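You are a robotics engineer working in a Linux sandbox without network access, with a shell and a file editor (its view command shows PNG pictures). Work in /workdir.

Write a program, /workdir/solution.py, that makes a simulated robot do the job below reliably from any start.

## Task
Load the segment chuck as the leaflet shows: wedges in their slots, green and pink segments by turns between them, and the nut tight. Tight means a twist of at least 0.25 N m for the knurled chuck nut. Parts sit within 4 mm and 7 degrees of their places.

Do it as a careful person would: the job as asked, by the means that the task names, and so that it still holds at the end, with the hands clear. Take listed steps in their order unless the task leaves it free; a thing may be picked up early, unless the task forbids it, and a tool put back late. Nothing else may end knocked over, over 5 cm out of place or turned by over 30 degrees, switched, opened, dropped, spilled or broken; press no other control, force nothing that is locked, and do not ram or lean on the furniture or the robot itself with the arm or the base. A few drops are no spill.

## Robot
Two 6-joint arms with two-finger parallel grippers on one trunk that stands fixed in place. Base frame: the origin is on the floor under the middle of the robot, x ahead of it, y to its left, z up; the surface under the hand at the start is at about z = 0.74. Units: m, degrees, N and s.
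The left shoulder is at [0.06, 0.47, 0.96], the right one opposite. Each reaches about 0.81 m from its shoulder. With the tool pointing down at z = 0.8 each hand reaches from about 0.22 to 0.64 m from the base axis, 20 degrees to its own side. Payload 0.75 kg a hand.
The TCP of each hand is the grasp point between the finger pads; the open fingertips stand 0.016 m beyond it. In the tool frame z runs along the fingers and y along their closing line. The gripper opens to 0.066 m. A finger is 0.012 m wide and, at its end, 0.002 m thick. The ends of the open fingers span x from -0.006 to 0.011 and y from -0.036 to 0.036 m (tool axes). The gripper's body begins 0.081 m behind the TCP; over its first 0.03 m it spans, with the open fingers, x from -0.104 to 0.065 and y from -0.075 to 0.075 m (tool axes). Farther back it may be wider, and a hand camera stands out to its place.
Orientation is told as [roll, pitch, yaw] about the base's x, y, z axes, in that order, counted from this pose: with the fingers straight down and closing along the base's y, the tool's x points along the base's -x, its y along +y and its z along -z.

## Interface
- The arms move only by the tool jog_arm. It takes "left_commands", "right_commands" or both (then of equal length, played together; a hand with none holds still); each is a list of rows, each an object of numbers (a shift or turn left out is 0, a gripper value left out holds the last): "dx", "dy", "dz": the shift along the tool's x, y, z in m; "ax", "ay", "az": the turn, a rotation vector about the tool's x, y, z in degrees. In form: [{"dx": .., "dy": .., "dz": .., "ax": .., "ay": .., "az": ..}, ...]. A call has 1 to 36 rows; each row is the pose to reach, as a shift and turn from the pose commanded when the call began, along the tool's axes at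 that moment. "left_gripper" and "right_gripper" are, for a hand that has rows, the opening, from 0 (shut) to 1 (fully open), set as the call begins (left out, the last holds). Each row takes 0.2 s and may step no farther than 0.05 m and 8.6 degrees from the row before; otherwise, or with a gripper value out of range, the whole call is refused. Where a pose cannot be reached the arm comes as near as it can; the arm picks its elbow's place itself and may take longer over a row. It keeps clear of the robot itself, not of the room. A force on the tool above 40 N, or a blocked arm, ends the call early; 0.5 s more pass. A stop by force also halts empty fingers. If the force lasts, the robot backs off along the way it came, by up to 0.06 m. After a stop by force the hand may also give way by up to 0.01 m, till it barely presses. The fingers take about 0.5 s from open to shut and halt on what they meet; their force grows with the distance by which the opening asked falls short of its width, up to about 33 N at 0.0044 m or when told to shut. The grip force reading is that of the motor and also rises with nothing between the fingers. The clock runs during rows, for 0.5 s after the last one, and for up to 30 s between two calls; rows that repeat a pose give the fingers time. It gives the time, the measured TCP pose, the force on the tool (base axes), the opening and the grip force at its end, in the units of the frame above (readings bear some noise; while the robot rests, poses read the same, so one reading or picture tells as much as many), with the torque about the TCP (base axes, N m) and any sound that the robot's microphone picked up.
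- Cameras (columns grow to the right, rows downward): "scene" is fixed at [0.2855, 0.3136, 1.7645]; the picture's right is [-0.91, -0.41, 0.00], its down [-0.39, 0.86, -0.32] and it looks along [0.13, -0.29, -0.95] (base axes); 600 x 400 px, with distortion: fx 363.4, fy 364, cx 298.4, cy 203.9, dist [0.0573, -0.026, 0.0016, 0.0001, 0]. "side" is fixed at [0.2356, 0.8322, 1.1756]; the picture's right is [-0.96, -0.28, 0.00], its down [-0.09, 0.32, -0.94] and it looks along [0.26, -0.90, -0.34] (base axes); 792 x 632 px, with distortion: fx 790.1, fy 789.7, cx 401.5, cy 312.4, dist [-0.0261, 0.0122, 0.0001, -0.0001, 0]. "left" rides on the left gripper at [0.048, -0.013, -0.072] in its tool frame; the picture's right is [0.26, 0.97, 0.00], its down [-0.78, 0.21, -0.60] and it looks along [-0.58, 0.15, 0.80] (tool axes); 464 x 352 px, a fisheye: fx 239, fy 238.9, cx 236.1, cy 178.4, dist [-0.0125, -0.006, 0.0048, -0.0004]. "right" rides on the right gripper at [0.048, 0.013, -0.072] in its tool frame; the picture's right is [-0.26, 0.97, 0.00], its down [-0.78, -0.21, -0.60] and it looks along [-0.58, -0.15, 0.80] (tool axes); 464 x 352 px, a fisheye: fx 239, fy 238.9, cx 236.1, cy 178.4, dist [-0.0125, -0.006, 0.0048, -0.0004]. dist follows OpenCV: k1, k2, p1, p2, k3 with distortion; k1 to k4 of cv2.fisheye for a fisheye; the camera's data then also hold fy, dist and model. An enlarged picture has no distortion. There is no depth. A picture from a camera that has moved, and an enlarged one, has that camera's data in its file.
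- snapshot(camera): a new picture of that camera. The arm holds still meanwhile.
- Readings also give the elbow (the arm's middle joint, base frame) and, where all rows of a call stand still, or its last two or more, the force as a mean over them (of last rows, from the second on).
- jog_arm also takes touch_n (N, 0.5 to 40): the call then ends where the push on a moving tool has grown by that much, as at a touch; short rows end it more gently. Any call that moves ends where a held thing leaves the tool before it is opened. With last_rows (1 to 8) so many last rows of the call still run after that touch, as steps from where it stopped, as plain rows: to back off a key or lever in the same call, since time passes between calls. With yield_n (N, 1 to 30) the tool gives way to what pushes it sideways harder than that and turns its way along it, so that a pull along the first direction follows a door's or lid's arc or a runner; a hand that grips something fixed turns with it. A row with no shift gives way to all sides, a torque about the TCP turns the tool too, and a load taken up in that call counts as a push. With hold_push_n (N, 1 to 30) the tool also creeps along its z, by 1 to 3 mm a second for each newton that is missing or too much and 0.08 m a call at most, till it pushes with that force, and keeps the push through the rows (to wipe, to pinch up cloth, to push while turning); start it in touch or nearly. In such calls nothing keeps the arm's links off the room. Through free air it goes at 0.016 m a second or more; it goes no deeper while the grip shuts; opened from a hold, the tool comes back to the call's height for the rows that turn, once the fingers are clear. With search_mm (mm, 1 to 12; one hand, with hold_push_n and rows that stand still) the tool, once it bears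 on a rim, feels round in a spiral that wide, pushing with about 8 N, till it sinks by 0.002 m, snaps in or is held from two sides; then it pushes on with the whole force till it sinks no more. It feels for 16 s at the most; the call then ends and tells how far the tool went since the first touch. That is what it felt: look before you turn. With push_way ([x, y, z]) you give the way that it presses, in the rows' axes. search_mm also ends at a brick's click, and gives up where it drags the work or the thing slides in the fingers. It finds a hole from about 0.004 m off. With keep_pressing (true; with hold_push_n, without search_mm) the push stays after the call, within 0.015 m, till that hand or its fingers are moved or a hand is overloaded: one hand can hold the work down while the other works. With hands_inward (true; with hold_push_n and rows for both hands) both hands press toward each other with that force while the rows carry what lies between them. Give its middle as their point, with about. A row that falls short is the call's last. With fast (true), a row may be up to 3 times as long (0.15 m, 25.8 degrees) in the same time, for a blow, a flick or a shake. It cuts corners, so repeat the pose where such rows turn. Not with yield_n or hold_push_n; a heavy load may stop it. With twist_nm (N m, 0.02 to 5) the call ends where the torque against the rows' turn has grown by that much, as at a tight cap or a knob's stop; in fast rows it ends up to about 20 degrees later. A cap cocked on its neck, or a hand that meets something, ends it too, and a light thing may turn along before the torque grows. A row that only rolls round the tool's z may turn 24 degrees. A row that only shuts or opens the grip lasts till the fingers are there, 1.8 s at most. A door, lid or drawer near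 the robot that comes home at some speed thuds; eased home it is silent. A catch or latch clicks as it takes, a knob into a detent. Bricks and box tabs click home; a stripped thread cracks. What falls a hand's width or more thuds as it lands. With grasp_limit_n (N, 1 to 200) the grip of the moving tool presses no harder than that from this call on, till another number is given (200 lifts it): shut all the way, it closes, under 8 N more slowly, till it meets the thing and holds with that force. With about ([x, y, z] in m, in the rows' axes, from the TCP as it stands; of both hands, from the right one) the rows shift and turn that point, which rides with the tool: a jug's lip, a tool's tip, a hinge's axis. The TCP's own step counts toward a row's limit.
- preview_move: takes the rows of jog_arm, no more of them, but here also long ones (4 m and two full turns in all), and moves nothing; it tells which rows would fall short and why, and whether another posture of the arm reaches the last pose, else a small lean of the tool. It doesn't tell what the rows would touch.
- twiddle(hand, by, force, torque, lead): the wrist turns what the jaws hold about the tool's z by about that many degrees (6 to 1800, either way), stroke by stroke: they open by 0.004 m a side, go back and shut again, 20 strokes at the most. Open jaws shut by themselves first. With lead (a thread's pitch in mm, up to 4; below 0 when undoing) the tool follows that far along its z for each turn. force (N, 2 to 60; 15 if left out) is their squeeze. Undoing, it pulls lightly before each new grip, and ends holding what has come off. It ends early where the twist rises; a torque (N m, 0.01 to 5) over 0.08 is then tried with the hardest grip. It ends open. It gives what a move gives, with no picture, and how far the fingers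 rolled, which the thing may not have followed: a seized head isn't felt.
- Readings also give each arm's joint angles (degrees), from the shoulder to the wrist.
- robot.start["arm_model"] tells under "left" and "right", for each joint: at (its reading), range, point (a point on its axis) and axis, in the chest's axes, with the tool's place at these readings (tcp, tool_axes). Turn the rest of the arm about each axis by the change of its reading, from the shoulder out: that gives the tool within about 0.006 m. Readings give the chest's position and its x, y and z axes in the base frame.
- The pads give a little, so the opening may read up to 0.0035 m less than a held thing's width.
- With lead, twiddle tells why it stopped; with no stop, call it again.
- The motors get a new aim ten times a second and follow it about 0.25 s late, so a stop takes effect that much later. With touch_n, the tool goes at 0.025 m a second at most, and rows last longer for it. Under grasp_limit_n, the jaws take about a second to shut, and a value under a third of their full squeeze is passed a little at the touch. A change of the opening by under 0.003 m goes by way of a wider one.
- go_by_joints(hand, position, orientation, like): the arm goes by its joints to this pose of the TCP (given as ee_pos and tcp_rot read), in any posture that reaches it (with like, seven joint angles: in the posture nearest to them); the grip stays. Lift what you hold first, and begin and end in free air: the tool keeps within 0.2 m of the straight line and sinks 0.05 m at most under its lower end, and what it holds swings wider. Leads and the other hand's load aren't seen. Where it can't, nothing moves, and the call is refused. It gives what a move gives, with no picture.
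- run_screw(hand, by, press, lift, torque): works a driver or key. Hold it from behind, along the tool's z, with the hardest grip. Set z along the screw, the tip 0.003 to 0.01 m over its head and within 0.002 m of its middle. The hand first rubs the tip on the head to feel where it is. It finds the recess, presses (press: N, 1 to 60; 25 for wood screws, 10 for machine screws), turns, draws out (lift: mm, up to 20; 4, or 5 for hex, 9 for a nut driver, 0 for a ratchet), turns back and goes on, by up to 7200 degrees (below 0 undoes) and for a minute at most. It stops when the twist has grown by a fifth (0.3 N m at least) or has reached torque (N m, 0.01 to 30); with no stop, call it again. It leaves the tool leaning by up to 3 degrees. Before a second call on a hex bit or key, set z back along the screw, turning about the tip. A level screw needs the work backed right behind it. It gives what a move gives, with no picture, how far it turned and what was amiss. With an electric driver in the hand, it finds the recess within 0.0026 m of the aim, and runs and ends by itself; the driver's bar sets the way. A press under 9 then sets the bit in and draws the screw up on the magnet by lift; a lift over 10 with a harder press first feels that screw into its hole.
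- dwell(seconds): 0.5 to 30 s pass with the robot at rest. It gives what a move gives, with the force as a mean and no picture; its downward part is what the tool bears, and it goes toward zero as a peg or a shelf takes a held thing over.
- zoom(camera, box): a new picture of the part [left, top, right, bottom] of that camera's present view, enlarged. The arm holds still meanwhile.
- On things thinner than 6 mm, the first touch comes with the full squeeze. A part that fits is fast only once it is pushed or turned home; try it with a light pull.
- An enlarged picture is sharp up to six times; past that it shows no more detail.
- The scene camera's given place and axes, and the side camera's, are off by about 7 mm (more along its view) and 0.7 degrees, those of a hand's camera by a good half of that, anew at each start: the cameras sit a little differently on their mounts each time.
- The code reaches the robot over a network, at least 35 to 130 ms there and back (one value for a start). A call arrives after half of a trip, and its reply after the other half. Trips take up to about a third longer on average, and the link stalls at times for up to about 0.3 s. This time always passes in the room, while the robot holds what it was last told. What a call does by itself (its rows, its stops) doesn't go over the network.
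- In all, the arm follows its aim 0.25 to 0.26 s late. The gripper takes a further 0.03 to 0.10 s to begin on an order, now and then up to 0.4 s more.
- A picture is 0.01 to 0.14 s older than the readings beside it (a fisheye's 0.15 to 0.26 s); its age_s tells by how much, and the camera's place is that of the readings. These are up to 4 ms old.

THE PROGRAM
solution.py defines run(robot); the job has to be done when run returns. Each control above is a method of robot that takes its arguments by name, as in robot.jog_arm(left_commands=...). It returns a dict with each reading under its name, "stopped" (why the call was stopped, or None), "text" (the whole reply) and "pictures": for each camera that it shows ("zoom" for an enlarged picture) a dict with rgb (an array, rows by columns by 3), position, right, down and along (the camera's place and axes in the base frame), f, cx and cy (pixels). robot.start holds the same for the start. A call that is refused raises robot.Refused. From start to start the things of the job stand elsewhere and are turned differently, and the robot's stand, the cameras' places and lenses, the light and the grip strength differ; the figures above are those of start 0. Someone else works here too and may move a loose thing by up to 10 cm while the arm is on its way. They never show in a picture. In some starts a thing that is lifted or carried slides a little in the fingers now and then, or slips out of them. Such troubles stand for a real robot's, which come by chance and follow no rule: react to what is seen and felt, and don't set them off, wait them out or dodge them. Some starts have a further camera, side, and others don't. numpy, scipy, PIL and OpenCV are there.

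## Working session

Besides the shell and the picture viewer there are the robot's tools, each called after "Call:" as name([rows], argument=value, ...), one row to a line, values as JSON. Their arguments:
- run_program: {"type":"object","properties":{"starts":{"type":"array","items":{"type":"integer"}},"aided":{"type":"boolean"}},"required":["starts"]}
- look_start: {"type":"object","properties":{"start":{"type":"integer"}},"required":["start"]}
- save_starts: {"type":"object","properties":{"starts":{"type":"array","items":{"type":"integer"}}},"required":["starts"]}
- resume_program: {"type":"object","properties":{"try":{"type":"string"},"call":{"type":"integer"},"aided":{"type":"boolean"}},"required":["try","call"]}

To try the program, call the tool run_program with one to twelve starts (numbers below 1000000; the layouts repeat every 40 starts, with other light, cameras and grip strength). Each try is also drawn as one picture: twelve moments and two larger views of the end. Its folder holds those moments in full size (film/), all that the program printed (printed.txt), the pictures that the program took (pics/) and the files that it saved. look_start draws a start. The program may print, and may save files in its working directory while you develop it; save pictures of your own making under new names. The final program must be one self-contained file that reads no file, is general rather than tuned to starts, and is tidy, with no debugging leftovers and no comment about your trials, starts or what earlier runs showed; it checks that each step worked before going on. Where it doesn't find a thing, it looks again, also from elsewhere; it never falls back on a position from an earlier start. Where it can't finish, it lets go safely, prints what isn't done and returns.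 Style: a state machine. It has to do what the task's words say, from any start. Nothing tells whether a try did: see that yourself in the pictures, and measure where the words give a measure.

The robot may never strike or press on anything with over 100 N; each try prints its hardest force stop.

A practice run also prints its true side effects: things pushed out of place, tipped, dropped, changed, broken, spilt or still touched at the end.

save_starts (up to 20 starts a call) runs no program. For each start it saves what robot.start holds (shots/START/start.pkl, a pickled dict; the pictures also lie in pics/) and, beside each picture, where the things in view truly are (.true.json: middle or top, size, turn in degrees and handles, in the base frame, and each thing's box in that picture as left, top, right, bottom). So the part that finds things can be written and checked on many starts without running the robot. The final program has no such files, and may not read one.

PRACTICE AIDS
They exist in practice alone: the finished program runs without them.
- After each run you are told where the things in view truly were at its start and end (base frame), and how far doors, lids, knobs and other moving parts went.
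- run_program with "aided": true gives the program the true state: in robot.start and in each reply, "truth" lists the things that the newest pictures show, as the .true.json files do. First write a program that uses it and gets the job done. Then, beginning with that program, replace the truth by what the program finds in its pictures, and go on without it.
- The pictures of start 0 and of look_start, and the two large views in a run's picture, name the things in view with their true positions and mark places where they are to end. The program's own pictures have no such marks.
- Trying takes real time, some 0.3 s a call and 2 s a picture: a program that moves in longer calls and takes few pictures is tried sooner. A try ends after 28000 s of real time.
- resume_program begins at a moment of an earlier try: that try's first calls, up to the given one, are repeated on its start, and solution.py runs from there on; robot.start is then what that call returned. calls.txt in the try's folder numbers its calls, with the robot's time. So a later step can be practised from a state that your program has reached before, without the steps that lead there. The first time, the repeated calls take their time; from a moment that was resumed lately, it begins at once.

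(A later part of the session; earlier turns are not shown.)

```bash
cd /workdir; cat src/h_plan.py src/g_look.py
```

```text
# ---------------------------------------------------------------- planning

PAD = np.array([0.003, 0.0, 0.013])     # the point of the tool that goes to a grip's contact point
SEGMENT_GRIPS = [(X, 0.026, [(0, 0, 66, 0), (0, 0, 56, 0.6), (0, 9, 66, 1), (0, -9, 66, 1), (0, 0, 42, 2)]),
                 (Y, 0.064, [(6, 0, 66, 9), (2, 0, 45, 9)])]
AROUND = [heading(np.array(angle * DEG)) for angle in range(0, 180, 15)]

# For each kind: closing axis, width along it, and contact points (mm) with what each costs.
GRIPS = {
    "wedge": [(Y, 0.022, [(3, 0, 18.5, 0), (3, 0, 22, 0.4), (-6, 0, 21, 1.5), (12, 0, 21, 1.5), (3, 0, 12, 0.3)]),
              (X, 0.051, [(0, 0, 14, 2), (0, 0, 20, 2.2), (0, 3.5, 15, 4), (0, -3.5, 15, 4)]),
              (UP, 0.030, [(5, 0, 15, 0), (16, 0, 15, 1.5), (-10, 0, 15, 1.5)])],
    "green": SEGMENT_GRIPS,
    "pink": SEGMENT_GRIPS,
    "plate": [(axis, 0.038, [(0, 0, 14, 0), (0, 0, 17, 0.3)]) for axis in AROUND],
    "collar": [(axis, 0.030, [(0, 0, 4.8, 0), (0, 0, 6.3, 0.5), (0, 0, 7.5, 1)]) for axis in AROUND],
    "nut": [(axis, 0.0424, [(0, 0, 9, 0)]) for axis in AROUND],
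    "chuck": [(axis, 0.008, [(*axis[:2] * radius, 26, 0) for radius in (96, -96)]) for axis in AROUND],
}
SKEWS = [(yaw, tilt) for yaw in (-24, -12, 0, 12, 24) for tilt in (-20, -10, 0, 10, 20) if yaw or tilt]
MOST_LEAN = 56 * DEG
RELAY_COST, LYING_COST = 9.0, 100.0
UPRIGHT_REACH = 0.545                   # within this of its shoulder a hand can stand upright over the nut
MOST_LEVER = 0.44                       # a pull that passes farther from the shoulder bends the arm too much
NEAREST = 0.345                         # a hand that pulls the chuck nearer would meet the robot's stand

Grasps = namedtuple("Grasps", "tools widths costs contacts")
Pick = namedtuple("Pick", "cost arm part tool width place")


@lru_cache(None)
def all_grasps(kind):
    """Tool poses in the part's frame."""
    found = []
    pad = PAD * (0, 0, 1) if kind == "nut" else PAD
    for axis, width, contacts in GRIPS[kind]:
        for (*contact, cost), angle, flip in itertools.product(contacts, np.arange(0, 360, 8) * DEG, (1, -1)):
            z = rot(axis * angle) @ (X if axis is UP else -UP)
            R = np.c_[np.cross(axis * flip, z), axis * flip, z]
            found.append((pose(np.array(contact) * MM - R @ pad, R), width, cost, np.array(contact) * MM))
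    return Grasps(*map(np.array, zip(*found)))


def subset(grasps, keep):
    return Grasps(*(column[keep] for column in grasps))


def grasps_from_above(kind, T):
    """The grasps of a part at this pose that come from above and close about level."""
    grasps = all_grasps(kind)
    heights = T[2, :3] @ grasps.tools[:, :3, :3]
    return subset(grasps, (heights[:, 2] < -np.cos(MOST_LEAN)) & (abs(heights[:, 1]) < 0.6))


def skewed(grasps, T):
    """Grasps a little askew to the part's faces; they reach farther but only serve to fetch it nearer."""
    grasps = subset(grasps, (grasps.costs < 0.5) & (grasps.widths < 0.03))
    found = []
    for (tool, width, cost, contact), (yaw, tilt) in itertools.product(zip(*grasps), SKEWS):
        R = rot(T[2, :3] * yaw * DEG) @ rot(np.cross(T[2, :3], tool[:3, 1]) * tilt * DEG)
        found.append((pose(contact - R @ contact, R) @ tool, width + 0.012, 4 + (abs(yaw) + abs(tilt)) / 4, contact))
    return [Grasps(*map(np.array, zip(*found)))] if found else []


def squared(kind, hold):
    """A hold after the fingers have turned the part's faces square to them."""
    if kind in ROUND:
        return hold
    closing = hold[:3, 1]
    axis = max((X, -X, Y, -Y, UP, -UP), key=lambda axis: axis @ closing)
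    R = Rotation.align_vectors([axis], [closing])[0].as_matrix()
    return pose(apply(hold, PAD) - R @ hold[:3, :3] @ PAD, R @ hold[:3, :3])


def effort(arm, tools):
    """The cost of these tool poses for the arm, obstacles aside."""
    lean = np.arccos(np.clip(-tools[..., 2, 2], -1, 1))
    return arm.strain(tools) + np.where(lean < MOST_LEAN + 8 * DEG, (lean / (28 * DEG)) ** 2, np.inf)


def opening(width):
    return np.minimum(width + 0.018, OPEN)


def with_crowding(costs, tools, gaps, obstacles, own=None):
    """The costs, raised where the hand would come close to something."""
    costs = costs.copy()
    gaps = np.broadcast_to(gaps, costs.shape)
    for gap in np.unique(gaps):
        test = np.isfinite(costs) & (gaps == gap)
        if test.any():
            points = hand_points(gap)
            free, height = clearance(tools[test], points, obstacles, 0.02)
            fits = (free > 1.5 * MM) & (height > 1.2 * MM)
            if own is not None:
                fits &= clearance(tools[test], points, [own], 0.002)[0] > 0.5 * MM
            costs[test] += np.where(fits, 3 * np.exp(-abs(free) / (4 * MM)), np.inf)
    return costs


def taking_costs(bench, arm, part, grasps):
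    tools = part.T @ grasps.tools
    return with_crowding(grasps.costs + effort(arm, tools) + bench.shyness(tools), tools, opening(grasps.widths),
                         bench.obstacles(part), part)


def place_poses(bench, place):
    """The poses that a part may have at the place."""
    T = bench.place_pose(place)
    turns = np.arange(0, 360, 15) * DEG if place[0] in ROUND else [0]
    return np.array([T @ pose(R=rot(UP * turn)) for turn in turns])


def seating_costs(bench, arm, place, holds, widths):
    """For each hold (tool pose in the part's frame), the least cost of seating, and the part's pose for it."""
    poses = place_poses(bench, place)
    tools = poses[:, None] @ holds
    rise = PLACES[place].hover - PLACES[place].pose[2, 3]
    costs = effort(arm, tools) + arm.strain(shifted(tools, UP * rise))
    if place[0] == "nut":
        costs += np.where(tools[..., 2, 2] < -np.cos(4 * DEG), 1 + arm.solve(tools)[0][..., 5] / np.pi, np.inf) * 3
    best = costs.argmin(0), np.arange(len(holds))
    obstacles = [body for body in bench.obstacles() if place[0] not in ROUND or body.kind in ("green", "pink")]
    return with_crowding(costs[best], tools[best], widths + 0.008, obstacles), poses[best[0]]


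class Staging:
    """Poses for a part on free stretches of the table, and what it costs to bring it on from each.

    As a last resort it is laid down where there is room to stand it up.
    """

    def __init__(self, bench, arms, part):
        self.bench, self.part = bench, part
        spots = grid((0.21, 0.42, 0), 0.03) + (0.45, 0, TABLE_Z)
        room = bench.room(spots + UP * 0.01, part) - norm(part.shape.corners[:, :2]).max()
        spots, room = spots[room > 0.022], room[room > 0.022]
        far = np.min([norm((spots - arm.chain.shoulder)[:, :2]) for arm in arms], 0)
        awkward = (np.maximum(abs(far - 0.4) - 0.06, 0) / 0.05) ** 2
        yaws = [0] if part.kind in ROUND else np.arange(0, 360, 20) * DEG
        self.poses = np.array([flat_pose(x, y, yaw) for x, y, _ in spots for yaw in yaws])
        self.cramp = np.repeat(3 * np.exp(-room / 0.025), len(yaws))
        self.dead_ends = np.repeat(awkward if bench.lane else 40 + 100 * norm(spots - bench.chuck.T[:3, 3]), len(yaws))
        self.onward = []
        grasps = grasps_from_above(part.kind, pose())
        for arm in [] if bench.lane else arms:
            costs = grasps.costs + np.min([seating_costs(bench, arm, place, grasps.tools, grasps.widths)[0]
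                                           for place in bench.free_places(part.kind)], 0)
            best = np.argsort(costs)[:80]
            tools = self.poses[:, None] @ grasps.tools[best]
            self.onward.append((tools, opening(grasps.widths[best]), effort(arm, tools) + costs[best]))
        self.values = np.min([self.dead_ends] + [costs.min(1) for _, _, costs in self.onward], 0)
        self.unchecked = set(range(len(self.poses)))
        lies = [pose(UP * height - R @ part.shape.middle, R) for R, height in resting(part.kind) if R[2, 2] < 0.9]
        for i in np.argsort(awkward - 60 * np.minimum(room, 0.12))[:6] if lies else []:
            self.poses = np.r_[self.poses, shifted(np.array(lies), spots[i])]
            self.values = np.r_[self.values, np.full(len(lies), LYING_COST + awkward[i])]
            self.cramp = np.r_[self.cramp, np.full(len(lies), 10 * np.exp(-room[i] / 0.05))]

    def value(self, i):
        """The cost of going on from one pose, now with a view to what stands round it."""
        if i in self.unchecked:
            self.unchecked.remove(i)
            self.values[i] = self.dead_ends[i]
            for tools, gaps, costs in self.onward:
                best = np.argsort(costs[i])[:16]
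                crowded = with_crowding(costs[i, best], tools[i, best], gaps[best], self.bench.obstacles(self.part))
                self.values[i] = min(self.values[i], crowded.min())
        return self.values[i]

    def best(self, arm, hold, width, limit=np.inf):
        """The least cost, under a limit, of setting the part down in this hold and going on, and the pose for it."""
        tools = self.poses @ hold
        costs = self.cramp + effort(arm, tools) + self.bench.shyness(tools) + 3 * norm((self.poses - self.part.T)[:, :2, 3])
        found = np.inf, None
        for i in np.argsort(costs + self.values)[:200]:
            if costs[i] + self.values[i] < min(limit, found[0]):
                cost = with_crowding(costs[[i]], tools[[i]], width + 0.012, self.bench.obstacles(self.part))[0]
                if np.isfinite(cost) and cost + self.value(i) < found[0]:
                    found = cost + self.value(i), self.poses[i]
        return found


def cheapest(picks):
    return min((pick for pick in picks if pick and np.isfinite(pick.cost)), key=lambda pick: pick.cost, default=None)


def direct_picks(bench, arms, parts, places):
    """The cheapest pick for each pair of a part and a place."""
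    picks = {}
    upright = grasps_from_above(parts[0].kind, pose())
    for arm in arms:
        seating = [seating_costs(bench, arm, place, upright.tools, upright.widths)[0] for place in places]
        useful = np.isfinite(seating).any(0)
        if not useful.any():
            continue
        grasps = subset(upright, useful)
        for i, part in enumerate(parts):
            level = abs(grasps.tools[:, :3, 1] @ part.T[2, :3]) < 0.3
            taking = np.where(level, taking_costs(bench, arm, part, grasps), np.inf)
            for j, place in enumerate(places):
                costs = taking + seating[j][useful]
                best = costs.argmin()
                if costs[best] < (picks[i, j].cost if (i, j) in picks else np.inf):
                    picks[i, j] = Pick(costs[best], arm, part, grasps.tools[best], grasps.widths[best], place)
    return picks


def relay_pick(bench, arms, part):
    """The cheapest pick that brings the part to a better spot on the table."""
    staging = Staging(bench, arms, part)
    square = grasps_from_above(part.kind, part.T)
    best = Pick(np.inf, *[None] * 5)
    for grasps in [square] + skewed(square, part.T):
        sideways = grasps.tools[:, 2, 2] > -np.cos(MOST_LEAN + 8 * DEG)
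        for arm in arms if best.cost > 30 else []:
            taking = taking_costs(bench, arm, part, grasps) + RELAY_COST
            for i in np.argsort(taking + LYING_COST * sideways)[:24]:
                if taking[i] + LYING_COST * sideways[i] < best.cost:
                    hold, width = grasps.tools[i], grasps.widths[i]
                    onward = staging.best(arm, squared(part.kind, hold), width, best.cost - taking[i])[0]
                    best = cheapest([best, Pick(taking[i] + onward, arm, part, hold, width, None)]) or best
    return cheapest([best])


def stray_pick(bench, arms, part):
    """The same for a part that has fallen; one that is alike at both ends may be stood on either."""
    poses = [part.T]
    if part.kind not in ("plate", "nut"):
        poses.append(part.T @ pose(UP * HEIGHT[part.kind], rot(X * np.pi)))
    found = []
    for T in poses:
        part.T = T
        found.append((relay_pick(bench, arms, part), T))
    pick, part.T = min(found, key=lambda option: option[0].cost if option[0] else np.inf)
    return pick


def clearing_pick(bench, arms, kind):
    """A pick that makes room round a part that cannot be got at."""
    for part in (part for part in bench.loose if part.kind == kind):
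        bench.lane = [Body("chuck", flat_pose(*part.middle[:2]))]
        near = [other for other in bench.loose if other is not part and norm(other.middle - part.middle) < 0.13]
        pick = cheapest(relay_pick(bench, arms, other) for other in near)
        if pick:
            return pick
    return None


def plan_pick(bench, arms, kind):
    """The next pick: parts are matched to places so that few need to be set down on the way."""
    parts = [part for part in bench.loose if part.kind == kind and bench.stands_free(part)]
    if not parts:
        return None
    places = bench.free_places(kind)
    picks = direct_picks(bench, arms, parts, places)
    costs = np.full((len(parts), len(places)), 2 * RELAY_COST)
    for pair, pick in picks.items():
        costs[pair] = min(pick.cost, costs[pair])
    choices = [slice(0, 6, 2), slice(1, 6, 2)] if kind == "green" and len(places) == 6 else [slice(None)]
    matches = [list(zip(rows, np.arange(len(places))[choice][columns]))
               for choice in choices for rows, columns in [linear_sum_assignment(costs[:, choice])]]
    pair = min(min(matches, key=lambda match: sum(costs[p] for p in match)), key=lambda p: costs[p])
    options = [picks.get(pair)]
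    if costs[pair] >= 1.5 * RELAY_COST:
        options += list(picks.values()) + [relay_pick(bench, arms, part) for part in parts]
    return cheapest(options)


def drag_pick(bench, arms, spot, in_way):
    """The grasp of the rim, on its leading side, that serves both where the chuck stands and where it is to go."""
    chuck = bench.chuck
    way = spot - chuck.T[:3, 3]
    grasps = grasps_from_above("chuck", chuck.T)
    ahead = unit(grasps.contacts * (1, 1, 0)) @ (unit(way) @ chuck.T[:3, :3])
    grasps, ahead = subset(grasps, ahead > 0.9), ahead[ahead > 0.9]
    tools = chuck.T @ grasps.tools
    obstacles = [body for body in bench.obstacles(chuck) if body not in in_way]
    picks = []
    for arm in arms:
        lever = abs(np.cross(chuck.T[:3, 3] - arm.chain.shoulder, unit(way))[2])
        costs = 40 * (1 - ahead) + bench.shyness(tools) + ((lever / 0.25) ** 2 if lever < MOST_LEVER else np.inf)
        costs = with_crowding(costs + effort(arm, tools), tools, opening(0.008), obstacles, chuck)
        for later in (shifted(tools, way / 2), shifted(tools, way)):
            costs = with_crowding(costs + arm.strain(later), later, opening(0.008), obstacles)
        picks.append(Pick(costs.min(), arm, chuck, grasps.tools[costs.argmin()], 0.008, None))
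    return cheapest(picks)


def plan_drag(bench, arms):
    """Where to slide the empty chuck so that both arms reach into it, the pick for it, and the parts in the way."""
    here = bench.chuck.T[:3, 3]
    spots = here + grid((0.32, 0.24, 0), 0.01)
    spots = spots[spots[:, 0] > min(max(bench.edge + CHUCK_RADIUS - 0.022, NEAREST), here[0] - MM)]
    far = np.array([norm((spots - arm.chain.shoulder)[:, :2]) for arm in arms])
    costs = (np.maximum(far - 0.53, 0) ** 2).sum(0) / 0.05 ** 2 + 3 * norm(spots - here)
    costs += (np.maximum(bench.edge + CHUCK_RADIUS - spots[:, 0], 0) / 0.018) ** 2
    for nut in (part for part in bench.loose if part.kind == "nut"):
        nearer = np.argmin([norm(nut.middle - arm.chain.shoulder) for arm in arms])
        costs += (np.maximum(far[nearer] - UPRIGHT_REACH, 0) / 0.015) ** 2
    lanes = here + (spots - here) * np.linspace(0.08, 1, 12)[:, None, None]
    gaps = np.array([norm(lanes[..., None, :2] - apply(part.T, part.shape.corners)[::2, :2]).min(-1)
                     for part in bench.loose]) - CHUCK_RADIUS
    blocked = gaps.min(1) < 0.014
    costs += np.where(blocked, 2.5, 3 * np.exp(-abs(gaps[:, -1]) / 0.012)).sum(0)
    costs += np.where(bench.leaflet.distance(spots + UP * 0.005) > CHUCK_RADIUS + 0.02, 0, np.inf)
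    ways, lengths = unit(spots - here), norm(spots - here)
    while np.isfinite(costs.min()) and lengths[costs.argmin()] > 0.025:
        best = costs.argmin()
        in_way = [part for part, stands in zip(bench.loose, blocked[:, best]) if stands]
        pick = drag_pick(bench, arms, spots[best], in_way)
        if pick:
            return spots[best], pick, in_way
        costs[(ways @ ways[best] > np.cos(3 * DEG)) & (lengths > lengths[best] - 0.02)] = np.inf
    return None, None, []


def route(arm, bench, goal):
    """Poses that lead up and across to over the goal. An empty hand passes over all things, a part goes low."""
    start = arm.tool
    points = hand_points(arm.gap)
    if arm.load:
        points = np.r_[points, apply(arm.load.T, arm.load.shape.edges[::3, :3])]
    lowest = TABLE_Z + (0.02 if arm.load else 0.118)
    floors = [T[2, 3] + max(0, lowest - apply(T, points)[:, 2].min()) for T in (start, goal)]
    found = []
    for rise in np.arange(0, 0.2, 0.015):
        ends = [shifted(T, UP * (max(floor, min(floors) + rise) - T[2, 3])) for T, floor in zip((start, goal), floors)]
        across = np.array([arm.true_pose(q) for q in arm.line(*ends, 0.02)])
        free, low = clearance(across, points, bench.obstacles(), 0.02)
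        found.append((min(free.min(), low.min()), ends))
        if found[-1][0] > 0.014:
            break
    above, over = max(found, key=lambda option: option[0])[1]
    return [above, over] if above[2, 3] > start[2, 3] + MM else [over]


# ---------------------------------------------------------------- looking with a hand's camera

SEEN = 0.45        # the share of a body's edges that must be found for it to count as seen
SURE = 0.58        # the same for a part whose seat is being checked
SMALL = ("wedge", "collar", "nut")
CLOSE_IN, WIDE_IN = (3.5, 3, 2.5, 2.5), (9, 7, 5, 3.5, 2.5, 2.5)
LOOSE_SPREAD = spread((4 * MM, 4 * MM, 0.3 * MM), (0.3 * DEG, 0.3 * DEG, 5 * DEG))
SEATED_SPREAD = spread((0.5 * MM, 0.5 * MM, 0.2 * MM), (0.2 * DEG, 0.2 * DEG, 0.7 * DEG))
LET_GO_SPREAD = spread((1.5 * MM, 1.5 * MM, 1.0 * MM), (DEG, DEG, 2 * DEG))
NUT_SPREAD = spread((0.3 * MM, 0.3 * MM, 1.5 * MM), (0.3 * DEG, 0.3 * DEG, 0))
SLIDE_COSTS = np.r_[np.array([0.002, 0.01, 0.002]) / MM, np.array([0.006, 0.002, 0.006]) / DEG]


def total(fit):
    return fit.support @ fit.counts


def measure_load(arm, bench, view):
    """Finds how the held part sits in the fingers, and gives the share of its edges that was found.

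    A picture tells a small part's tilt less well than the grip did, so that tilt is kept until the part slides.
    """
    back = inverse(arm.mount)
    others = [body.at(inverse(arm.camera) @ body.T) for body in bench.bodies()]
    last = arm.hold if arm.glimpse is None else arm.glimpse
    pad = apply(inverse(last), PAD)

    def fit_from(T, reaches):
        return fit_edges(view, pose(), FIXED, [arm.load.at(T)], [spread(1.5 * MM, 3 * DEG, pad)], others, reaches)

    def merit(fit):
        """Between the pads a part may slide and swivel, but hardly move across them."""
        step = difference(pose(PAD), arm.mount @ fit.bodies[0].T @ inverse(last) @ pose(PAD))
        return fit.support[0] - norm(step * SLIDE_COSTS)

    best = max((fit_from(back @ last, reaches) for reaches in (CLOSE_IN, WIDE_IN)), key=merit)
    if best.support[0] < 0.78:
        fits = []
        for angle in np.array([0, -7, 7, -15, 15, -25, 25]) * DEG:
            T = back @ pose(PAD, rot(Y * angle)) @ pose(-PAD) @ last
            shifts = grid((0.012, 0.002, 0.016), 0.002) @ back[:3, :3].T
            start = inverse(search_shift(view, pose(), [arm.load.at(T)], others, shifts, 2.0)[0]) @ T
            fits.append(fit_from(start, STEP_DOWN))
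        best = max([best] + [fit for fit in fits if merit(fit) > merit(best) + 0.07], key=merit)
    if best.support[0] > SEEN:
        seen = arm.mount @ best.bodies[0].T
        slid = max(norm(apply(seen, pad) - PAD) / MM, norm(difference(last, seen)[3:]) / (1.3 * DEG))
        if slid > (4 if arm.glimpse is None else 1.3):
            arm.hold = seen @ inverse(last) @ arm.hold
        arm.glimpse = seen
        if arm.load.kind in SMALL:
            room = spread(0.8 * MM, np.array([0.8, 0.35, 1.0]) * DEG, pad, arm.hold[:3, :3].T)
            seen = arm.mount @ fit_edges(view, pose(), FIXED, best.bodies, [room], others, CLOSE_IN,
                                         [pose(), back @ arm.hold]).bodies[0].T
        arm.load = arm.load.at(seen)
    return best.support[0]


def leeway(bench, body, focus):
    """The spread of a body's pose."""
    if body is bench.chuck:
        return FIXED
    if body in bench.loose:
        return LOOSE_SPREAD if bench.stands_free(body) else spread(1.5 * MM, 1.5 * DEG, body.shape.middle)
    return NUT_SPREAD if body.kind == "nut" else LET_GO_SPREAD if body is focus else SEATED_SPREAD


def look(arm, bench, focus=None, view=None):
    """Learns from one picture where the hand and the focus truly are; tells whether they showed as expected."""
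    view = view or arm.picture()
    if arm.load:
        if measure_load(arm, bench, view) < SEEN:
            return False
        view.riders.append(arm.load.at(inverse(arm.mount) @ arm.load.T))
    camera, room = arm.camera, arm.camera_spread()
    bodies = [body for body in bench.bodies() if body is focus or norm(body.middle - camera[:3, 3]) < 0.4
              and view.shows(view.project(apply(inverse(camera) @ body.T, body.shape.corners)), 0).any()]
    if not bodies:
        return False
    spreads = [leeway(bench, body, focus) for body in bodies]
    distance = norm((focus or bodies[0]).middle - camera[:3, 3])
    width = 3 * norm(room[:2] + distance * np.array([room[4], -room[3]])).max() + (7 if focus in bench.loose else 3) * MM
    shifts = grid((width, width, 0), width / 10) @ camera[:3, :3].T
    anchors = [camera] + [body.T for body in bodies]
    starts = search_shift(view, camera, bodies, [], shifts, 2.0, 1 if width < 0.016 else 3)
    fit = max((fit_edges(view, start, room, bodies, spreads, reaches=WIDE_IN, anchors=anchors)
               for start in [camera] + starts), key=total)
    needed = [SURE if body is focus and body in bench.seated.values() else SEEN for body in bodies]
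    seen = (fit.support > needed) & (fit.counts >= 8)
    if fit.counts[seen].sum() < 0.4 * fit.counts.sum() or not seen.any():
        return False
    proof = [body is focus or focus is bench.chuck and body not in bench.loose for body in bodies]
    if focus and fit.counts[seen & proof].sum() <= 0.5 * fit.counts[proof].sum():
        return False
    arm.learn(fit)
    for body, found, good, count in zip(bodies, fit.bodies, seen, fit.counts):
        if good and body is not bench.chuck and (body is focus or count >= 40 and body not in bench.loose):
            body.T = found.T
    return True
```

```bash
cd /workdir; cat src/i_find.py src/c_view.py
```

```text
# ---------------------------------------------------------------- finding things by colour and outline

# For each colour: its hue, how narrowly that is taken, and the least strength that counts.
HUES = {"brass": (-80 * DEG, 1.4, 0.07), "green": (-152 * DEG, 1.2, 0.08), "red": (20 * DEG, 0.9, 0.04),
        "table": (145 * DEG, 1.4, 0.0)}
COLOUR = {"wedge": "brass", "green": "green", "pink": "red", "plate": "red",
          "chuck": "grey", "collar": "grey", "nut": "grey"}
FOUND = 0.62                            # the share of its edges that a new find must show
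SLIDING = (10 * MM, 10 * MM, 0.5 * MM), (0.5 * DEG, 0.5 * DEG, 10 * DEG)
TUMBLING = 12 * MM, 12 * DEG

Find = namedtuple("Find", "merit support body")


def top_view(robot):
    """The table from straight above, a millimetre a pixel, put together from enlarged scene pictures."""
    height, width = robot.start["pictures"]["scene"]["rgb"].shape[:2]
    rows, columns = np.mgrid[:880, :1360]
    points = np.dstack([1.0 - rows * MM, 0.68 - columns * MM, np.full(rows.shape, TABLE_Z)])
    colours, weights = 0.0, 1e-6
    for corner in itertools.product((0, 0.325, 0.65), repeat=2):
        box = np.r_[corner, np.add(corner, 0.35)] * (width, height, width, height)
        view = View(robot.zoom(camera="scene", box=[round(side) for side in box.tolist()])["pictures"]["zoom"])
        pixels = view.project(apply(inverse(view.told), points))
        weight = np.clip(np.minimum(pixels, view.size - 1 - pixels).min(-1), 0, 30)[..., None]
        colours, weights = colours + sample(view.rgb, pixels, cv2.INTER_CUBIC) * weight, weights + weight
    eye = view.told[:3, 3]
    return View({"rgb": (colours / weights).astype(np.uint8), "f": (eye[2] - TABLE_Z) / MM, "cx": (0.68 - eye[1]) / MM,
                 "cy": (1.0 - eye[0]) / MM, "position": eye, "right": -Y, "down": -X, "along": -UP})


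def local_mean(image, mask):
    sums = [cv2.blur(np.float32(values), (401, 401)) for values in (image * mask, mask)]
    return (sums[0] + 0.05 * sums[0].mean() / (sums[1].mean() + 1e-6)) / (sums[1] + 0.05)


def tumbled(kind):
    """Like resting, for a part that has fallen into the chuck, where it may lean any way."""
    if kind in ROUND:
        downs = [rot(Y * tilt) @ -UP for tilt in np.arange(0, 91, 18) * DEG]
    else:
        downs = [heading(np.array(k * 2.4)) * np.sqrt(1 - z * z) - UP * z for k, z in enumerate(np.linspace(1, 0, 40))]
    return [(R, 0.03 + 0.6 * SHAPES[kind].radius) for down in downs for R in turns_with(down, kind)]


class Sight:
    """One picture, whose pixels vote by their colour for each kind of thing until a found thing covers them."""

    def __init__(self, view, camera):
        self.view, self.camera = view, camera
        rgb = cv2.GaussianBlur(view.rgb.astype(np.float32), (0, 0), 1.0)
        red, green, blue = np.log(rgb + 6).transpose(2, 0, 1)
        glare = np.clip(rgb.max(-1) / 40 - 5, 0, 1)
        depths = {}
        for colour, (hue, narrowness, least) in HUES.items():
            along = (red - green + 1j * (blue - green)) * np.complex64(np.exp(-1j * hue))
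            depths[colour] = (along.real - narrowness * abs(along.imag)) * (1 + glare) - least
        cloth = depths.pop("table")
        plain = cloth > 0.6 * np.percentile(cloth, 85)
        light = green - local_mean(green, plain)
        things = np.clip(3 - 5 * cloth / np.maximum(local_mean(cloth, plain), 0.05) + 5 * np.maximum(light - 0.15, 0), -1, 1)
        bare = cv2.morphologyEx(np.uint8((things < 0) & (light > -0.7)), cv2.MORPH_OPEN, np.ones((9, 9)))
        patches = cv2.connectedComponents(bare)[1]
        areas = np.bincount(patches.ravel()) * (np.arange(patches.max() + 1) > 0)
        self.table = (areas > 0.2 * areas.max())[patches]
        self.ground = self.hull([np.argwhere(self.table)[:, ::-1]])
        self.basin = np.zeros_like(self.ground)
        colours = {colour: np.clip(depth / 0.04, -1, 1) for colour, depth in depths.items()}
        coloured = np.max(list(colours.values()), 0)
        least = np.maximum(np.where(coloured > 0, -0.2, -1), glare * (things > 0) - 1).astype(np.float32)
        self.votes = {colour: np.maximum(votes, least) for colour, votes in colours.items()}
        self.votes["grey"] = np.minimum(things, -np.minimum(coloured, 0.2)) * self.ground
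        self.votes["any"] = things * self.ground
        pixels = np.dstack(np.meshgrid(*map(np.arange, view.size)))
        self.silence(~(view.shows(pixels, -1) & view.rgb.any(-1)), self.votes)
        for rider in view.riders:
            self.cover(rider.at(camera @ rider.T))

    def hull(self, point_sets, size=None):
        mask = np.zeros((self.view.size if size is None else size)[::-1], np.float32)
        for points in filter(len, point_sets):
            cv2.fillConvexPoly(mask, cv2.convexHull(points.round().astype(np.int32)), 1)
        return mask

    def pixels(self, points):
        return self.view.project(apply(inverse(self.camera), points))

    def outlines(self, body):
        pieces = [solid[2] for solid in body.shape.solids] + body.shape.rim
        return [self.pixels(apply(body.T, corners)) for corners in pieces]

    def silence(self, mask, colours):
        for colour in colours:
            self.votes[colour][mask] = 0

    def cover(self, body, margin=3, spare=()):
        """Silences a found body's colour within its outline, though not where the spared bodies lie on it."""
        mask = cv2.dilate(self.hull(self.outlines(body)), np.ones((2 * margin + 1,) * 2))
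        spared = cv2.erode(self.hull([piece for other in spare for piece in self.outlines(other)]), np.ones((7, 7)))
        self.silence(mask > spared, [COLOUR[body.kind]] if body.kind in COLOUR else self.votes)

    def cover_known(self, bench):
        for body in bench.obstacles():
            self.cover(body, 10 if body is bench.leaflet else 3, bench.seated.values() if body is bench.chuck else ())
        self.basin = cv2.dilate(self.hull(self.outlines(bench.chuck) if bench.chuck else []), np.ones((41, 41)))
        self.ground = np.maximum(self.ground, self.basin)

    def tally(self, body):
        """The sum of the votes within a body's outline, and the number of them."""
        votes = self.votes[COLOUR[body.kind]][self.hull(self.outlines(body)) > 0]
        return votes.sum(), np.count_nonzero(votes)

    def moved_to(self, body, pixel, height):
        return body.at(shifted(body.T, self.view.on_plane(self.camera, pixel, height) - body.middle))

    def slide(self, colour, body, reach):
        """The most votes that a body's outline gathers within so many of its sizes, and the body slid there."""
        outlines = self.outlines(body)
        low, high = np.concatenate(outlines).min(0), np.concatenate(outlines).max(0)
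        scale = (high - low).max() / 64
        size, border = np.ceil((high - low) / scale).astype(int) + 1, round(64 * reach)
        window = cv2.warpAffine(self.votes[colour], np.c_[np.eye(2) * scale, low - border * scale],
                                (size + 2 * border).tolist(), flags=cv2.INTER_LINEAR | cv2.WARP_INVERSE_MAP)
        stencil = self.hull([(outline - low) / scale for outline in outlines], size)
        _, most, _, place = cv2.minMaxLoc(cv2.matchTemplate(window, stencil, cv2.TM_CCORR))
        pixel = self.pixels(body.middle) + np.subtract(place, border) * scale
        return most * scale ** 2, self.moved_to(body, pixel, body.middle[2])

    def seeds(self, colour, radius):
        """Pixels in the thick of what is left of a colour, the best first."""
        size = radius * self.view.focus[0] / (self.camera[2, 3] - TABLE_Z)
        rest = self.ground.copy()
        while True:
            field = np.maximum(self.votes[colour], 0)
            for _ in range(2):
                field = cv2.blur(field, (round(2 * size),) * 2)
            _, most, _, seed = cv2.minMaxLoc(field * rest)
            if most < 0.3:
                return
            cv2.circle(rest, seed, round(2.5 * size), 0, -1)
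            yield np.array(seed, float)

    def near_edge(self):
        """The x of the table's near edge, in a top view."""
        widths = self.table.sum(1)
        pixel = np.array([0, np.flatnonzero(widths >= 0.3 * widths.max()).max()])
        return self.view.on_plane(self.camera, pixel, TABLE_Z)[0]

    def find_leaflet(self):
        bodies = [Body("leaflet", flat_pose(0.7, 0, yaw)) for yaw in np.arange(-45, 46, 3) * DEG]
        for reach in (0.8, 0.15, 0.08):
            counts, bodies = zip(*(self.slide("any", body, reach) for body in bodies))
        return bodies[np.argmax(counts)]

    def find_chuck(self, bench):
        """Looks for the chuck with the parts that it holds; tells whether it shows."""
        load = [part.at(inverse(bench.chuck.T) @ part.T) for part in bench.seated.values()]
        chuck = Body("chuck", flat_pose(0, 0, yaw_of(bench.chuck.T) if bench.chuck else 0))
        turns = np.arange(-180, 180, 6) * DEG if load else np.arange(-30, 30, 6) * DEG
        for seed in itertools.islice(self.seeds("any", 0.06), 3):
            chuck = self.moved_to(chuck, seed, chuck.middle[2])
            for reach in (0.4, 0.1):
                chuck = self.slide("any", chuck, reach)[1]
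            poses = [chuck.T @ pose(R=rot(UP * turn)) for turn in turns]
            if load:
                agreement = [np.mean([self.votes_on_top(part.at(T @ part.T)) for part in load]) for T in poses]
                poses = [poses[np.argmax(agreement - 0.05 * abs(turns))]]
            support, T = max((self.fit_chuck(T, load) for T in poses), key=lambda found: found[0])
            if support > SEEN:
                bench.move_chuck(T)
                return True
        return False

    def votes_on_top(self, part, others=()):
        top = part.shape.corners[part.shape.corners[:, 2] > HEIGHT[part.kind] - MM]
        points = apply(part.T, 0.7 * top + 0.3 * top.mean(0))
        votes = sample(self.votes[COLOUR[part.kind]], self.pixels(points)[None])[0]
        return (votes * unhidden(points, self.camera[:3, 3], others, part)).mean()

    def fit_chuck(self, T, load):
        back = inverse(self.camera)
        bodies = [Body("chuck", T)] + [part.at(T @ part.T) for part in load]
        room = spread((6 * MM, 6 * MM, 0), (0, 0, 5 * DEG), apply(back, T[:3, 3]), back[:3, :3])
        fit = fit_edges(self.view, self.camera, room, bodies, [FIXED] * len(bodies), reaches=WIDE_IN)
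        return total(fit) / max(fit.counts.sum(), 60), self.camera @ inverse(fit.camera) @ T

    def doubts(self, bench):
        """The places whose parts do not show as they should."""
        parts = list(bench.seated.values())
        if not parts:
            return set()
        fit = fit_edges(self.view, self.camera, FIXED, parts, [SEATED_SPREAD] * len(parts), [bench.chuck], CLOSE_IN)
        return {place for place, part, support, count in zip(bench.seated, parts, fit.support, fit.counts)
                if count >= 25 and (support < SEEN or self.votes_on_top(part, parts) < -0.5)}

    def guesses(self, kind, seed, lies):
        """The few unlike poses at which a part's outline best covers the colour round a seed."""
        slid = [self.slide(COLOUR[kind], self.moved_to(Body(kind, pose(R=R)), seed, TABLE_Z + height), 0.45)
                for R, height in lies]
        bodies = []
        for _, body in sorted(slid, key=lambda found: -found[0]):
            if len(bodies) < 4 + len(lies) // 80 and all(norm(difference(body.T, other.T)[3:]) > 25 * DEG
                                                         for other in bodies):
                bodies.append(self.slide(COLOUR[kind], body, 0.1)[1])
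        return bodies


def try_guess(sights, bench, body, freedom):
    """Fits a guess to the first picture and holds it against the others; it must also rest on something."""
    gathered, supports = 0.0, []
    for i, sight in enumerate(sights):
        room = spread(*freedom, body.shape.middle, body.T[:3, :3].T) / (8 if i else 1)
        fit = fit_edges(sight.view, sight.camera, FIXED, [body], [room], bench.bodies(),
                        STEP_DOWN if i else (9, 9) + WIDE_IN)
        votes, count = sight.tally(fit.bodies[0])
        if fit.counts[0] >= 15:
            body = fit.bodies[0]
            gathered += votes
            supports.append(fit.support[0] if votes > 0.3 * count else 0)
    points = apply(body.T, np.r_[body.shape.corners, body.shape.edges[:, :3]])
    gap = min([points[:, 2].min() - TABLE_Z] + [other.distance(points).min() for other in bench.bodies()])
    support = np.mean(supports) if supports and min(supports) > SEEN and abs(gap) < 7 * MM else 0
    return Find(gathered * support ** 3, support, body)


def find_parts(sights, bench):
    """Adds the missing parts that these pictures show to the bench; gives the points that want a closer look.

    One picture will do for a part that stands on the table; any other is taken only from two.
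    """
    for sight in sights:
        sight.cover_known(bench)
    hints = []
    for kind, first in itertools.product(("plate", "green", "pink", "wedge", "green", "nut", "collar"), sights):
        order = sorted(sights, key=lambda sight: sight is not first)
        for seed in itertools.islice(first.seeds(COLOUR[kind], 0.35 * SHAPES[kind].radius), 4 + bench.missing()[kind]):
            if not bench.missing()[kind]:
                break
            trials = [(first.guesses(kind, seed, resting(kind)), SLIDING, 1.15)]
            if len(sights) > 1 and first.basin[int(seed[1]), int(seed[0])]:
                placed = sorted((Body(kind, bench.place_pose(place)) for place in bench.free_places(kind)),
                                key=lambda body: norm(first.pixels(body.middle) - seed))
                trials += [(placed[:1], SLIDING, 1.2),
                           (first.guesses(kind, seed, resting(kind, LEVELS.get(kind, FLOOR))), SLIDING, 1.15),
                           (first.guesses(kind, seed, tumbled(kind)), TUMBLING, 1.0)]
            find = max(((try_guess(order, bench, body, freedom), favour) for bodies, freedom, favour in trials
                        for body in bodies), key=lambda pair: pair[0].merit * pair[1])[0]
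            if find.support > FOUND and (len(sights) > 1 or bench.stands_free(find.body)):
                bench.add(find.body)
                for sight in sights:
                    sight.cover(find.body)
            else:
                hints.append((kind, first.view.on_plane(first.camera, seed, TABLE_Z + 0.03)))
    points = []
    for kind, point in hints:
        if bench.missing()[kind] and all(norm(point - other) > 0.07 for other in points):
            points.append(point)
    return points


# ---------------------------------------------------------------- pictures and pose fitting

class View:
    """One picture, its lens, the camera's pose as told, and the bodies that ride with the camera."""

    def __init__(self, picture, riders=()):
        self.riders = list(riders)
        self.rgb = np.ascontiguousarray(picture["rgb"])
        self.focus = np.array([picture["f"], picture.get("fy", picture["f"])])
        self.centre = np.array([picture["cx"], picture["cy"]])
        self.model = picture.get("model")
        self.k = picture.get("dist")
        self.size = np.array(self.rgb.shape[1::-1])
        u, _, vt = np.linalg.svd(np.array([picture["right"], picture["down"], picture["along"]]).T)
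        self.told = pose(picture["position"], u @ vt)
        self.tones = cv2.GaussianBlur(np.sqrt(self.rgb.astype(np.float32) + 8), (0, 0), 0.6)

    def project(self, X):
        k = self.k
        if self.model == "fisheye":
            radius = norm(X[..., :2]) + 1e-12
            angle = np.arctan2(radius, X[..., 2])
            a2 = np.minimum(angle * angle, 2.5)
            x = X[..., :2] * (angle * (1 + a2 * (k[0] + a2 * (k[1] + a2 * (k[2] + a2 * k[3])))) / radius)[..., None]
        else:
            x = X[..., :2] / np.maximum(X[..., 2:], 1e-3)
            if self.model:
                a, b = x[..., 0], x[..., 1]
                r2 = np.minimum(a * a + b * b, 1.5)
                x = x * (1 + r2 * (k[0] + r2 * (k[1] + r2 * k[4])))[..., None] + np.stack(
                    [2 * k[2] * a * b + k[3] * (r2 + 2 * a * a), k[2] * (r2 + 2 * b * b) + 2 * k[3] * a * b], -1)
        return x * self.focus + self.centre

    def rays(self, pixels):
        """Unit directions, in the camera's frame, of what these pixels show."""
        x = (pixels - self.centre) / self.focus
        for _ in range(6):
            if self.model == "fisheye":
                angle = norm(x)[..., None] + 1e-9
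                rays = np.concatenate([x * np.sin(angle) / angle, np.cos(angle)], -1)
            else:
                rays = unit(np.concatenate([x, np.ones_like(x[..., :1])], -1))
            x = x + (pixels - self.project(rays)) / self.focus
        return rays

    def on_plane(self, camera, pixels, z):
        rays = self.rays(pixels) @ camera[:3, :3].T
        return camera[:3, 3] + rays * ((z - camera[2, 3]) / np.minimum(rays[..., 2:], -1e-3))

    def shows(self, pixels, border=3):
        inside = ((pixels > border) & (pixels < self.size - 1 - border)).all(-1)
        if self.model == "fisheye":
            inside &= norm((pixels - self.centre) / self.focus) < 0.98
        return inside

    def edge_candidates(self, pixels, normals, reach):
        """Offsets along each normal, and strengths, of the strongest edges near each pixel."""
        offsets = np.arange(-reach - 1, reach + 1.1, 0.5)
        line = pixels[:, None] + offsets[None, :, None] * normals[:, None]
        aside = (normals[:, ::-1] * (-1, 1))[:, None]
        profile = sum(sample(self.tones, line + aside * n, cv2.INTER_CUBIC) for n in (-1.2, 0, 1.2)) / 3
        slope = norm(profile[:, 2:] - profile[:, :-2])
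        before, here, after = slope[:, :-2], slope[:, 1:-1], slope[:, 2:]
        strength = np.where((here > before) & (here >= after), here, 0)
        place = offsets[2:-2] + 0.25 * (before - after) / np.minimum(before - 2 * here + after, -1e-6)
        best = np.argsort(-strength, 1)[:, :4]
        strength = np.take_along_axis(strength, best, 1)
        return np.where(strength > 0, np.take_along_axis(place, best, 1), 0), strength


def sample(image, pixels, method=cv2.INTER_LINEAR):
    """Values of an image at a grid (rows, columns, 2) of pixels."""
    return cv2.remap(image, pixels.astype(np.float32), None, method, borderMode=cv2.BORDER_REPLICATE)


def unhidden(points, eye, bodies, own=None):
    """Which of these points (base frame) no body hides from the eye."""
    free = np.ones(len(points), bool)
    sight = unit(points - eye)
    for other in bodies:
        test = free & (norm(np.cross(sight, other.middle - eye)) < other.shape.radius + 2 * MM)
        if test.any():
            back = inverse(other.T)
            margin = -0.3 * MM if other is own else 1.2 * MM if other.kind == "finger" else 0.2 * MM
            free[test] = ~other.shape.hides(apply(back, points[test]), apply(back, eye), margin)
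    return free


def visible_edges(view, camera, body, bodies):
    points, along, out = body.shape.facing_edges(apply(inverse(body.T), camera[:3, 3]))
    keep = view.shows(view.project(apply(inverse(camera) @ body.T, points)))
    others = [b for b in bodies if b is not body and not (b.kind == body.kind == "finger")]
    others += [b.at(camera @ b.T) for b in view.riders]
    keep[keep] = unhidden(apply(body.T, points[keep]), camera[:3, 3], [body] + others, body)
    return points[keep], along[keep], out[keep]


def image_normals(view, X, along):
    pixels = view.project(X)
    return pixels, unit(view.project(X + along * 1e-4) - pixels)[:, ::-1] * (1, -1)


Fit = namedtuple("Fit", "camera bodies support counts covariance")
STEP_DOWN = (7, 5, 3.5, 2.5, 2.5)
EDGE_FLOOR, EDGE_FULL = 0.12, 0.8


def fit_edges(view, camera, camera_spread, bodies, spreads, blockers=(), reaches=STEP_DOWN, anchors=None):
    """Moves the camera and the bodies until their edges lie on the picture's.

    A spread is a matrix whose columns are the steps (see nudged) that count as one standard deviation
    from the anchor; the anchors are the camera's pose and the bodies' poses, the given ones by default.
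    """
    anchors = anchors or [camera] + [b.T for b in bodies]
    spreads = [camera_spread] + list(spreads)
    poses = [camera] + [b.T for b in bodies]
    ends = np.cumsum([0] + [s.shape[1] for s in spreads])
    blocks = [slice(a, b) for a, b in zip(ends, ends[1:])]
    x = np.concatenate([np.linalg.pinv(s) @ difference(a, T) for s, a, T in zip(spreads, anchors, poses)])
    for turn, reach in enumerate(reaches):
        placed = [b.at(T) for b, T in zip(bodies, poses[1:])]
        if turn in (0, len(reaches) - 2):
            edges = [visible_edges(view, poses[0], b, placed + list(blockers)) for b in placed]
        matches = {}
        for i, (points, along, _) in enumerate(edges):
            if len(points):
                T = inverse(poses[0]) @ poses[i + 1]
                pixels, normals = image_normals(view, apply(T, points), along @ T[:3, :3].T)
                matches[i] = (points, pixels, normals, *view.edge_candidates(pixels, normals, reach))
        support, counts = np.zeros(len(bodies)), np.zeros(len(bodies))
        for width in np.array([0.5, 0.4, 0.3]) * reach:
            H, g = np.eye(len(x)), -x.copy()
            for i, (points, pixels, normals, offsets, strength) in matches.items():
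                T = inverse(poses[0]) @ poses[i + 1]
                X = apply(T, points)
                now = view.project(X)
                slope = np.stack([((view.project(X + e * 1e-5) - now) * normals).sum(1) for e in np.eye(3)], 1) / 1e-5
                miss = offsets - ((now - pixels) * normals).sum(1)[:, None]
                trust = np.clip((strength - EDGE_FLOOR) / (EDGE_FULL - EDGE_FLOOR), 0, 1)
                trust *= 0.5 + 0.5 * strength / (strength.max(1, keepdims=True) + 1e-9)
                weight = trust * np.exp(-0.5 * (miss / width) ** 2)
                support[i], counts[i] = np.sqrt(weight.max(1)).mean(), len(points)
                weight /= weight.sum(1, keepdims=True) + 0.15
                weight /= 4 * (0.3 + (0.4 * width) ** 2 + (0.2 * MM * norm(slope)[:, None]) ** 2)
                local = slope @ T[:3, :3]
                J = np.zeros((len(points), len(x)))
                J[:, blocks[0]] = -np.c_[slope, np.cross(X, slope)] @ spreads[0]
                J[:, blocks[i + 1]] = np.c_[local, np.cross(points, local)] @ spreads[i + 1]
                H += J.T @ (J * weight.sum(1)[:, None])
                g += J.T @ (weight * miss).sum(1)
            step = np.linalg.solve(H, g)
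            x += step
            poses = [nudged(T, s @ step[block]) for T, s, block in zip(poses, spreads, blocks)]
    covariance = camera_spread @ np.linalg.inv(H)[blocks[0], blocks[0]] @ camera_spread.T
    return Fit(poses[0], [b.at(T) for b, T in zip(bodies, poses[1:])], support, counts, covariance)


def spread(shift, turn, about=(0, 0, 0), axes=np.eye(3)):
    """A spread of so much shift and so much turn (a number or one for each axis) about a point."""
    S = np.kron(np.eye(2), axes) * np.r_[np.broadcast_to(shift, 3), np.broadcast_to(turn, 3)]
    S[:3, 3:] = np.cross(about, S[3:, 3:].T).T
    return S[:, abs(S).sum(0) > 0]


FIXED = np.zeros((6, 0))


def search_shift(view, camera, bodies, blockers, shifts, blur, count=1):
    """The camera's poses, of those shifted by the given steps, at which the most edges agree."""
    points, along = [], []
    for body in bodies:
        p, t, _ = visible_edges(view, camera, body, list(bodies) + list(blockers))
        points.append(apply(inverse(camera) @ body.T, p))
        along.append(t @ (camera[:3, :3].T @ body.T[:3, :3]).T)
    points, along = np.concatenate(points), np.concatenate(along)
    if len(points) < 10:
        return [camera]
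    stride = 1 + len(points) // 350
    points, along = points[::stride], along[::stride]
    normals = image_normals(view, points, along)[1]
    gx, gy = (cv2.Sobel(view.tones, -1, *d, scale=1 / 8) for d in ((1, 0), (0, 1)))
    field = np.dstack([(gx * gx - gy * gy).sum(2), (2 * gx * gy).sum(2)])
    field /= (norm(field) + 0.05)[..., None]
    field = cv2.GaussianBlur(field, (0, 0), blur)
    wanted = np.c_[normals[:, 0] ** 2 - normals[:, 1] ** 2, 2 * normals[:, 0] * normals[:, 1]]
    pixels = view.project(points[None] - (shifts @ camera[:3, :3])[:, None])
    scores = ((sample(field, pixels) * wanted).sum(2) * view.shows(pixels)).sum(1)
    found = []
    for _ in range(count):
        best = shifts[scores.argmax()]
        found.append(shifted(camera, best))
        scores[norm(shifts - best) < 0.3 * norm(shifts).max()] = -np.inf
    return found


def grid(half_widths, steps):
    axes = [np.arange(-round(w / s), round(w / s) + 1) * s
            for w, s in zip(np.broadcast_to(half_widths, 3), np.broadcast_to(steps, 3))]
    return np.array(list(itertools.product(*axes)))


def find_mount(view, mount, gap):
    """The hand camera's true pose in the tool frame, from the outline of the fingers."""
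    fingers = finger_bodies(np.eye(4), gap)
    shifts = grid(np.array([13, 13, 22]) * MM, np.array([1, 1, 2]) * MM) @ mount[:3, :3].T
    room = spread((3 * MM, 3 * MM, 5 * MM), 0.2 * DEG)
    fits = [fit_edges(view, start, room, fingers, [FIXED] * 2, reaches=(5, 4, 3, 2.5, 2.5),
                      anchors=[mount] + [finger.T for finger in fingers])
            for start in search_shift(view, mount, fingers, [], shifts, 1.5, 5)]
    return max(fits, key=lambda fit: fit.support.sum())
```

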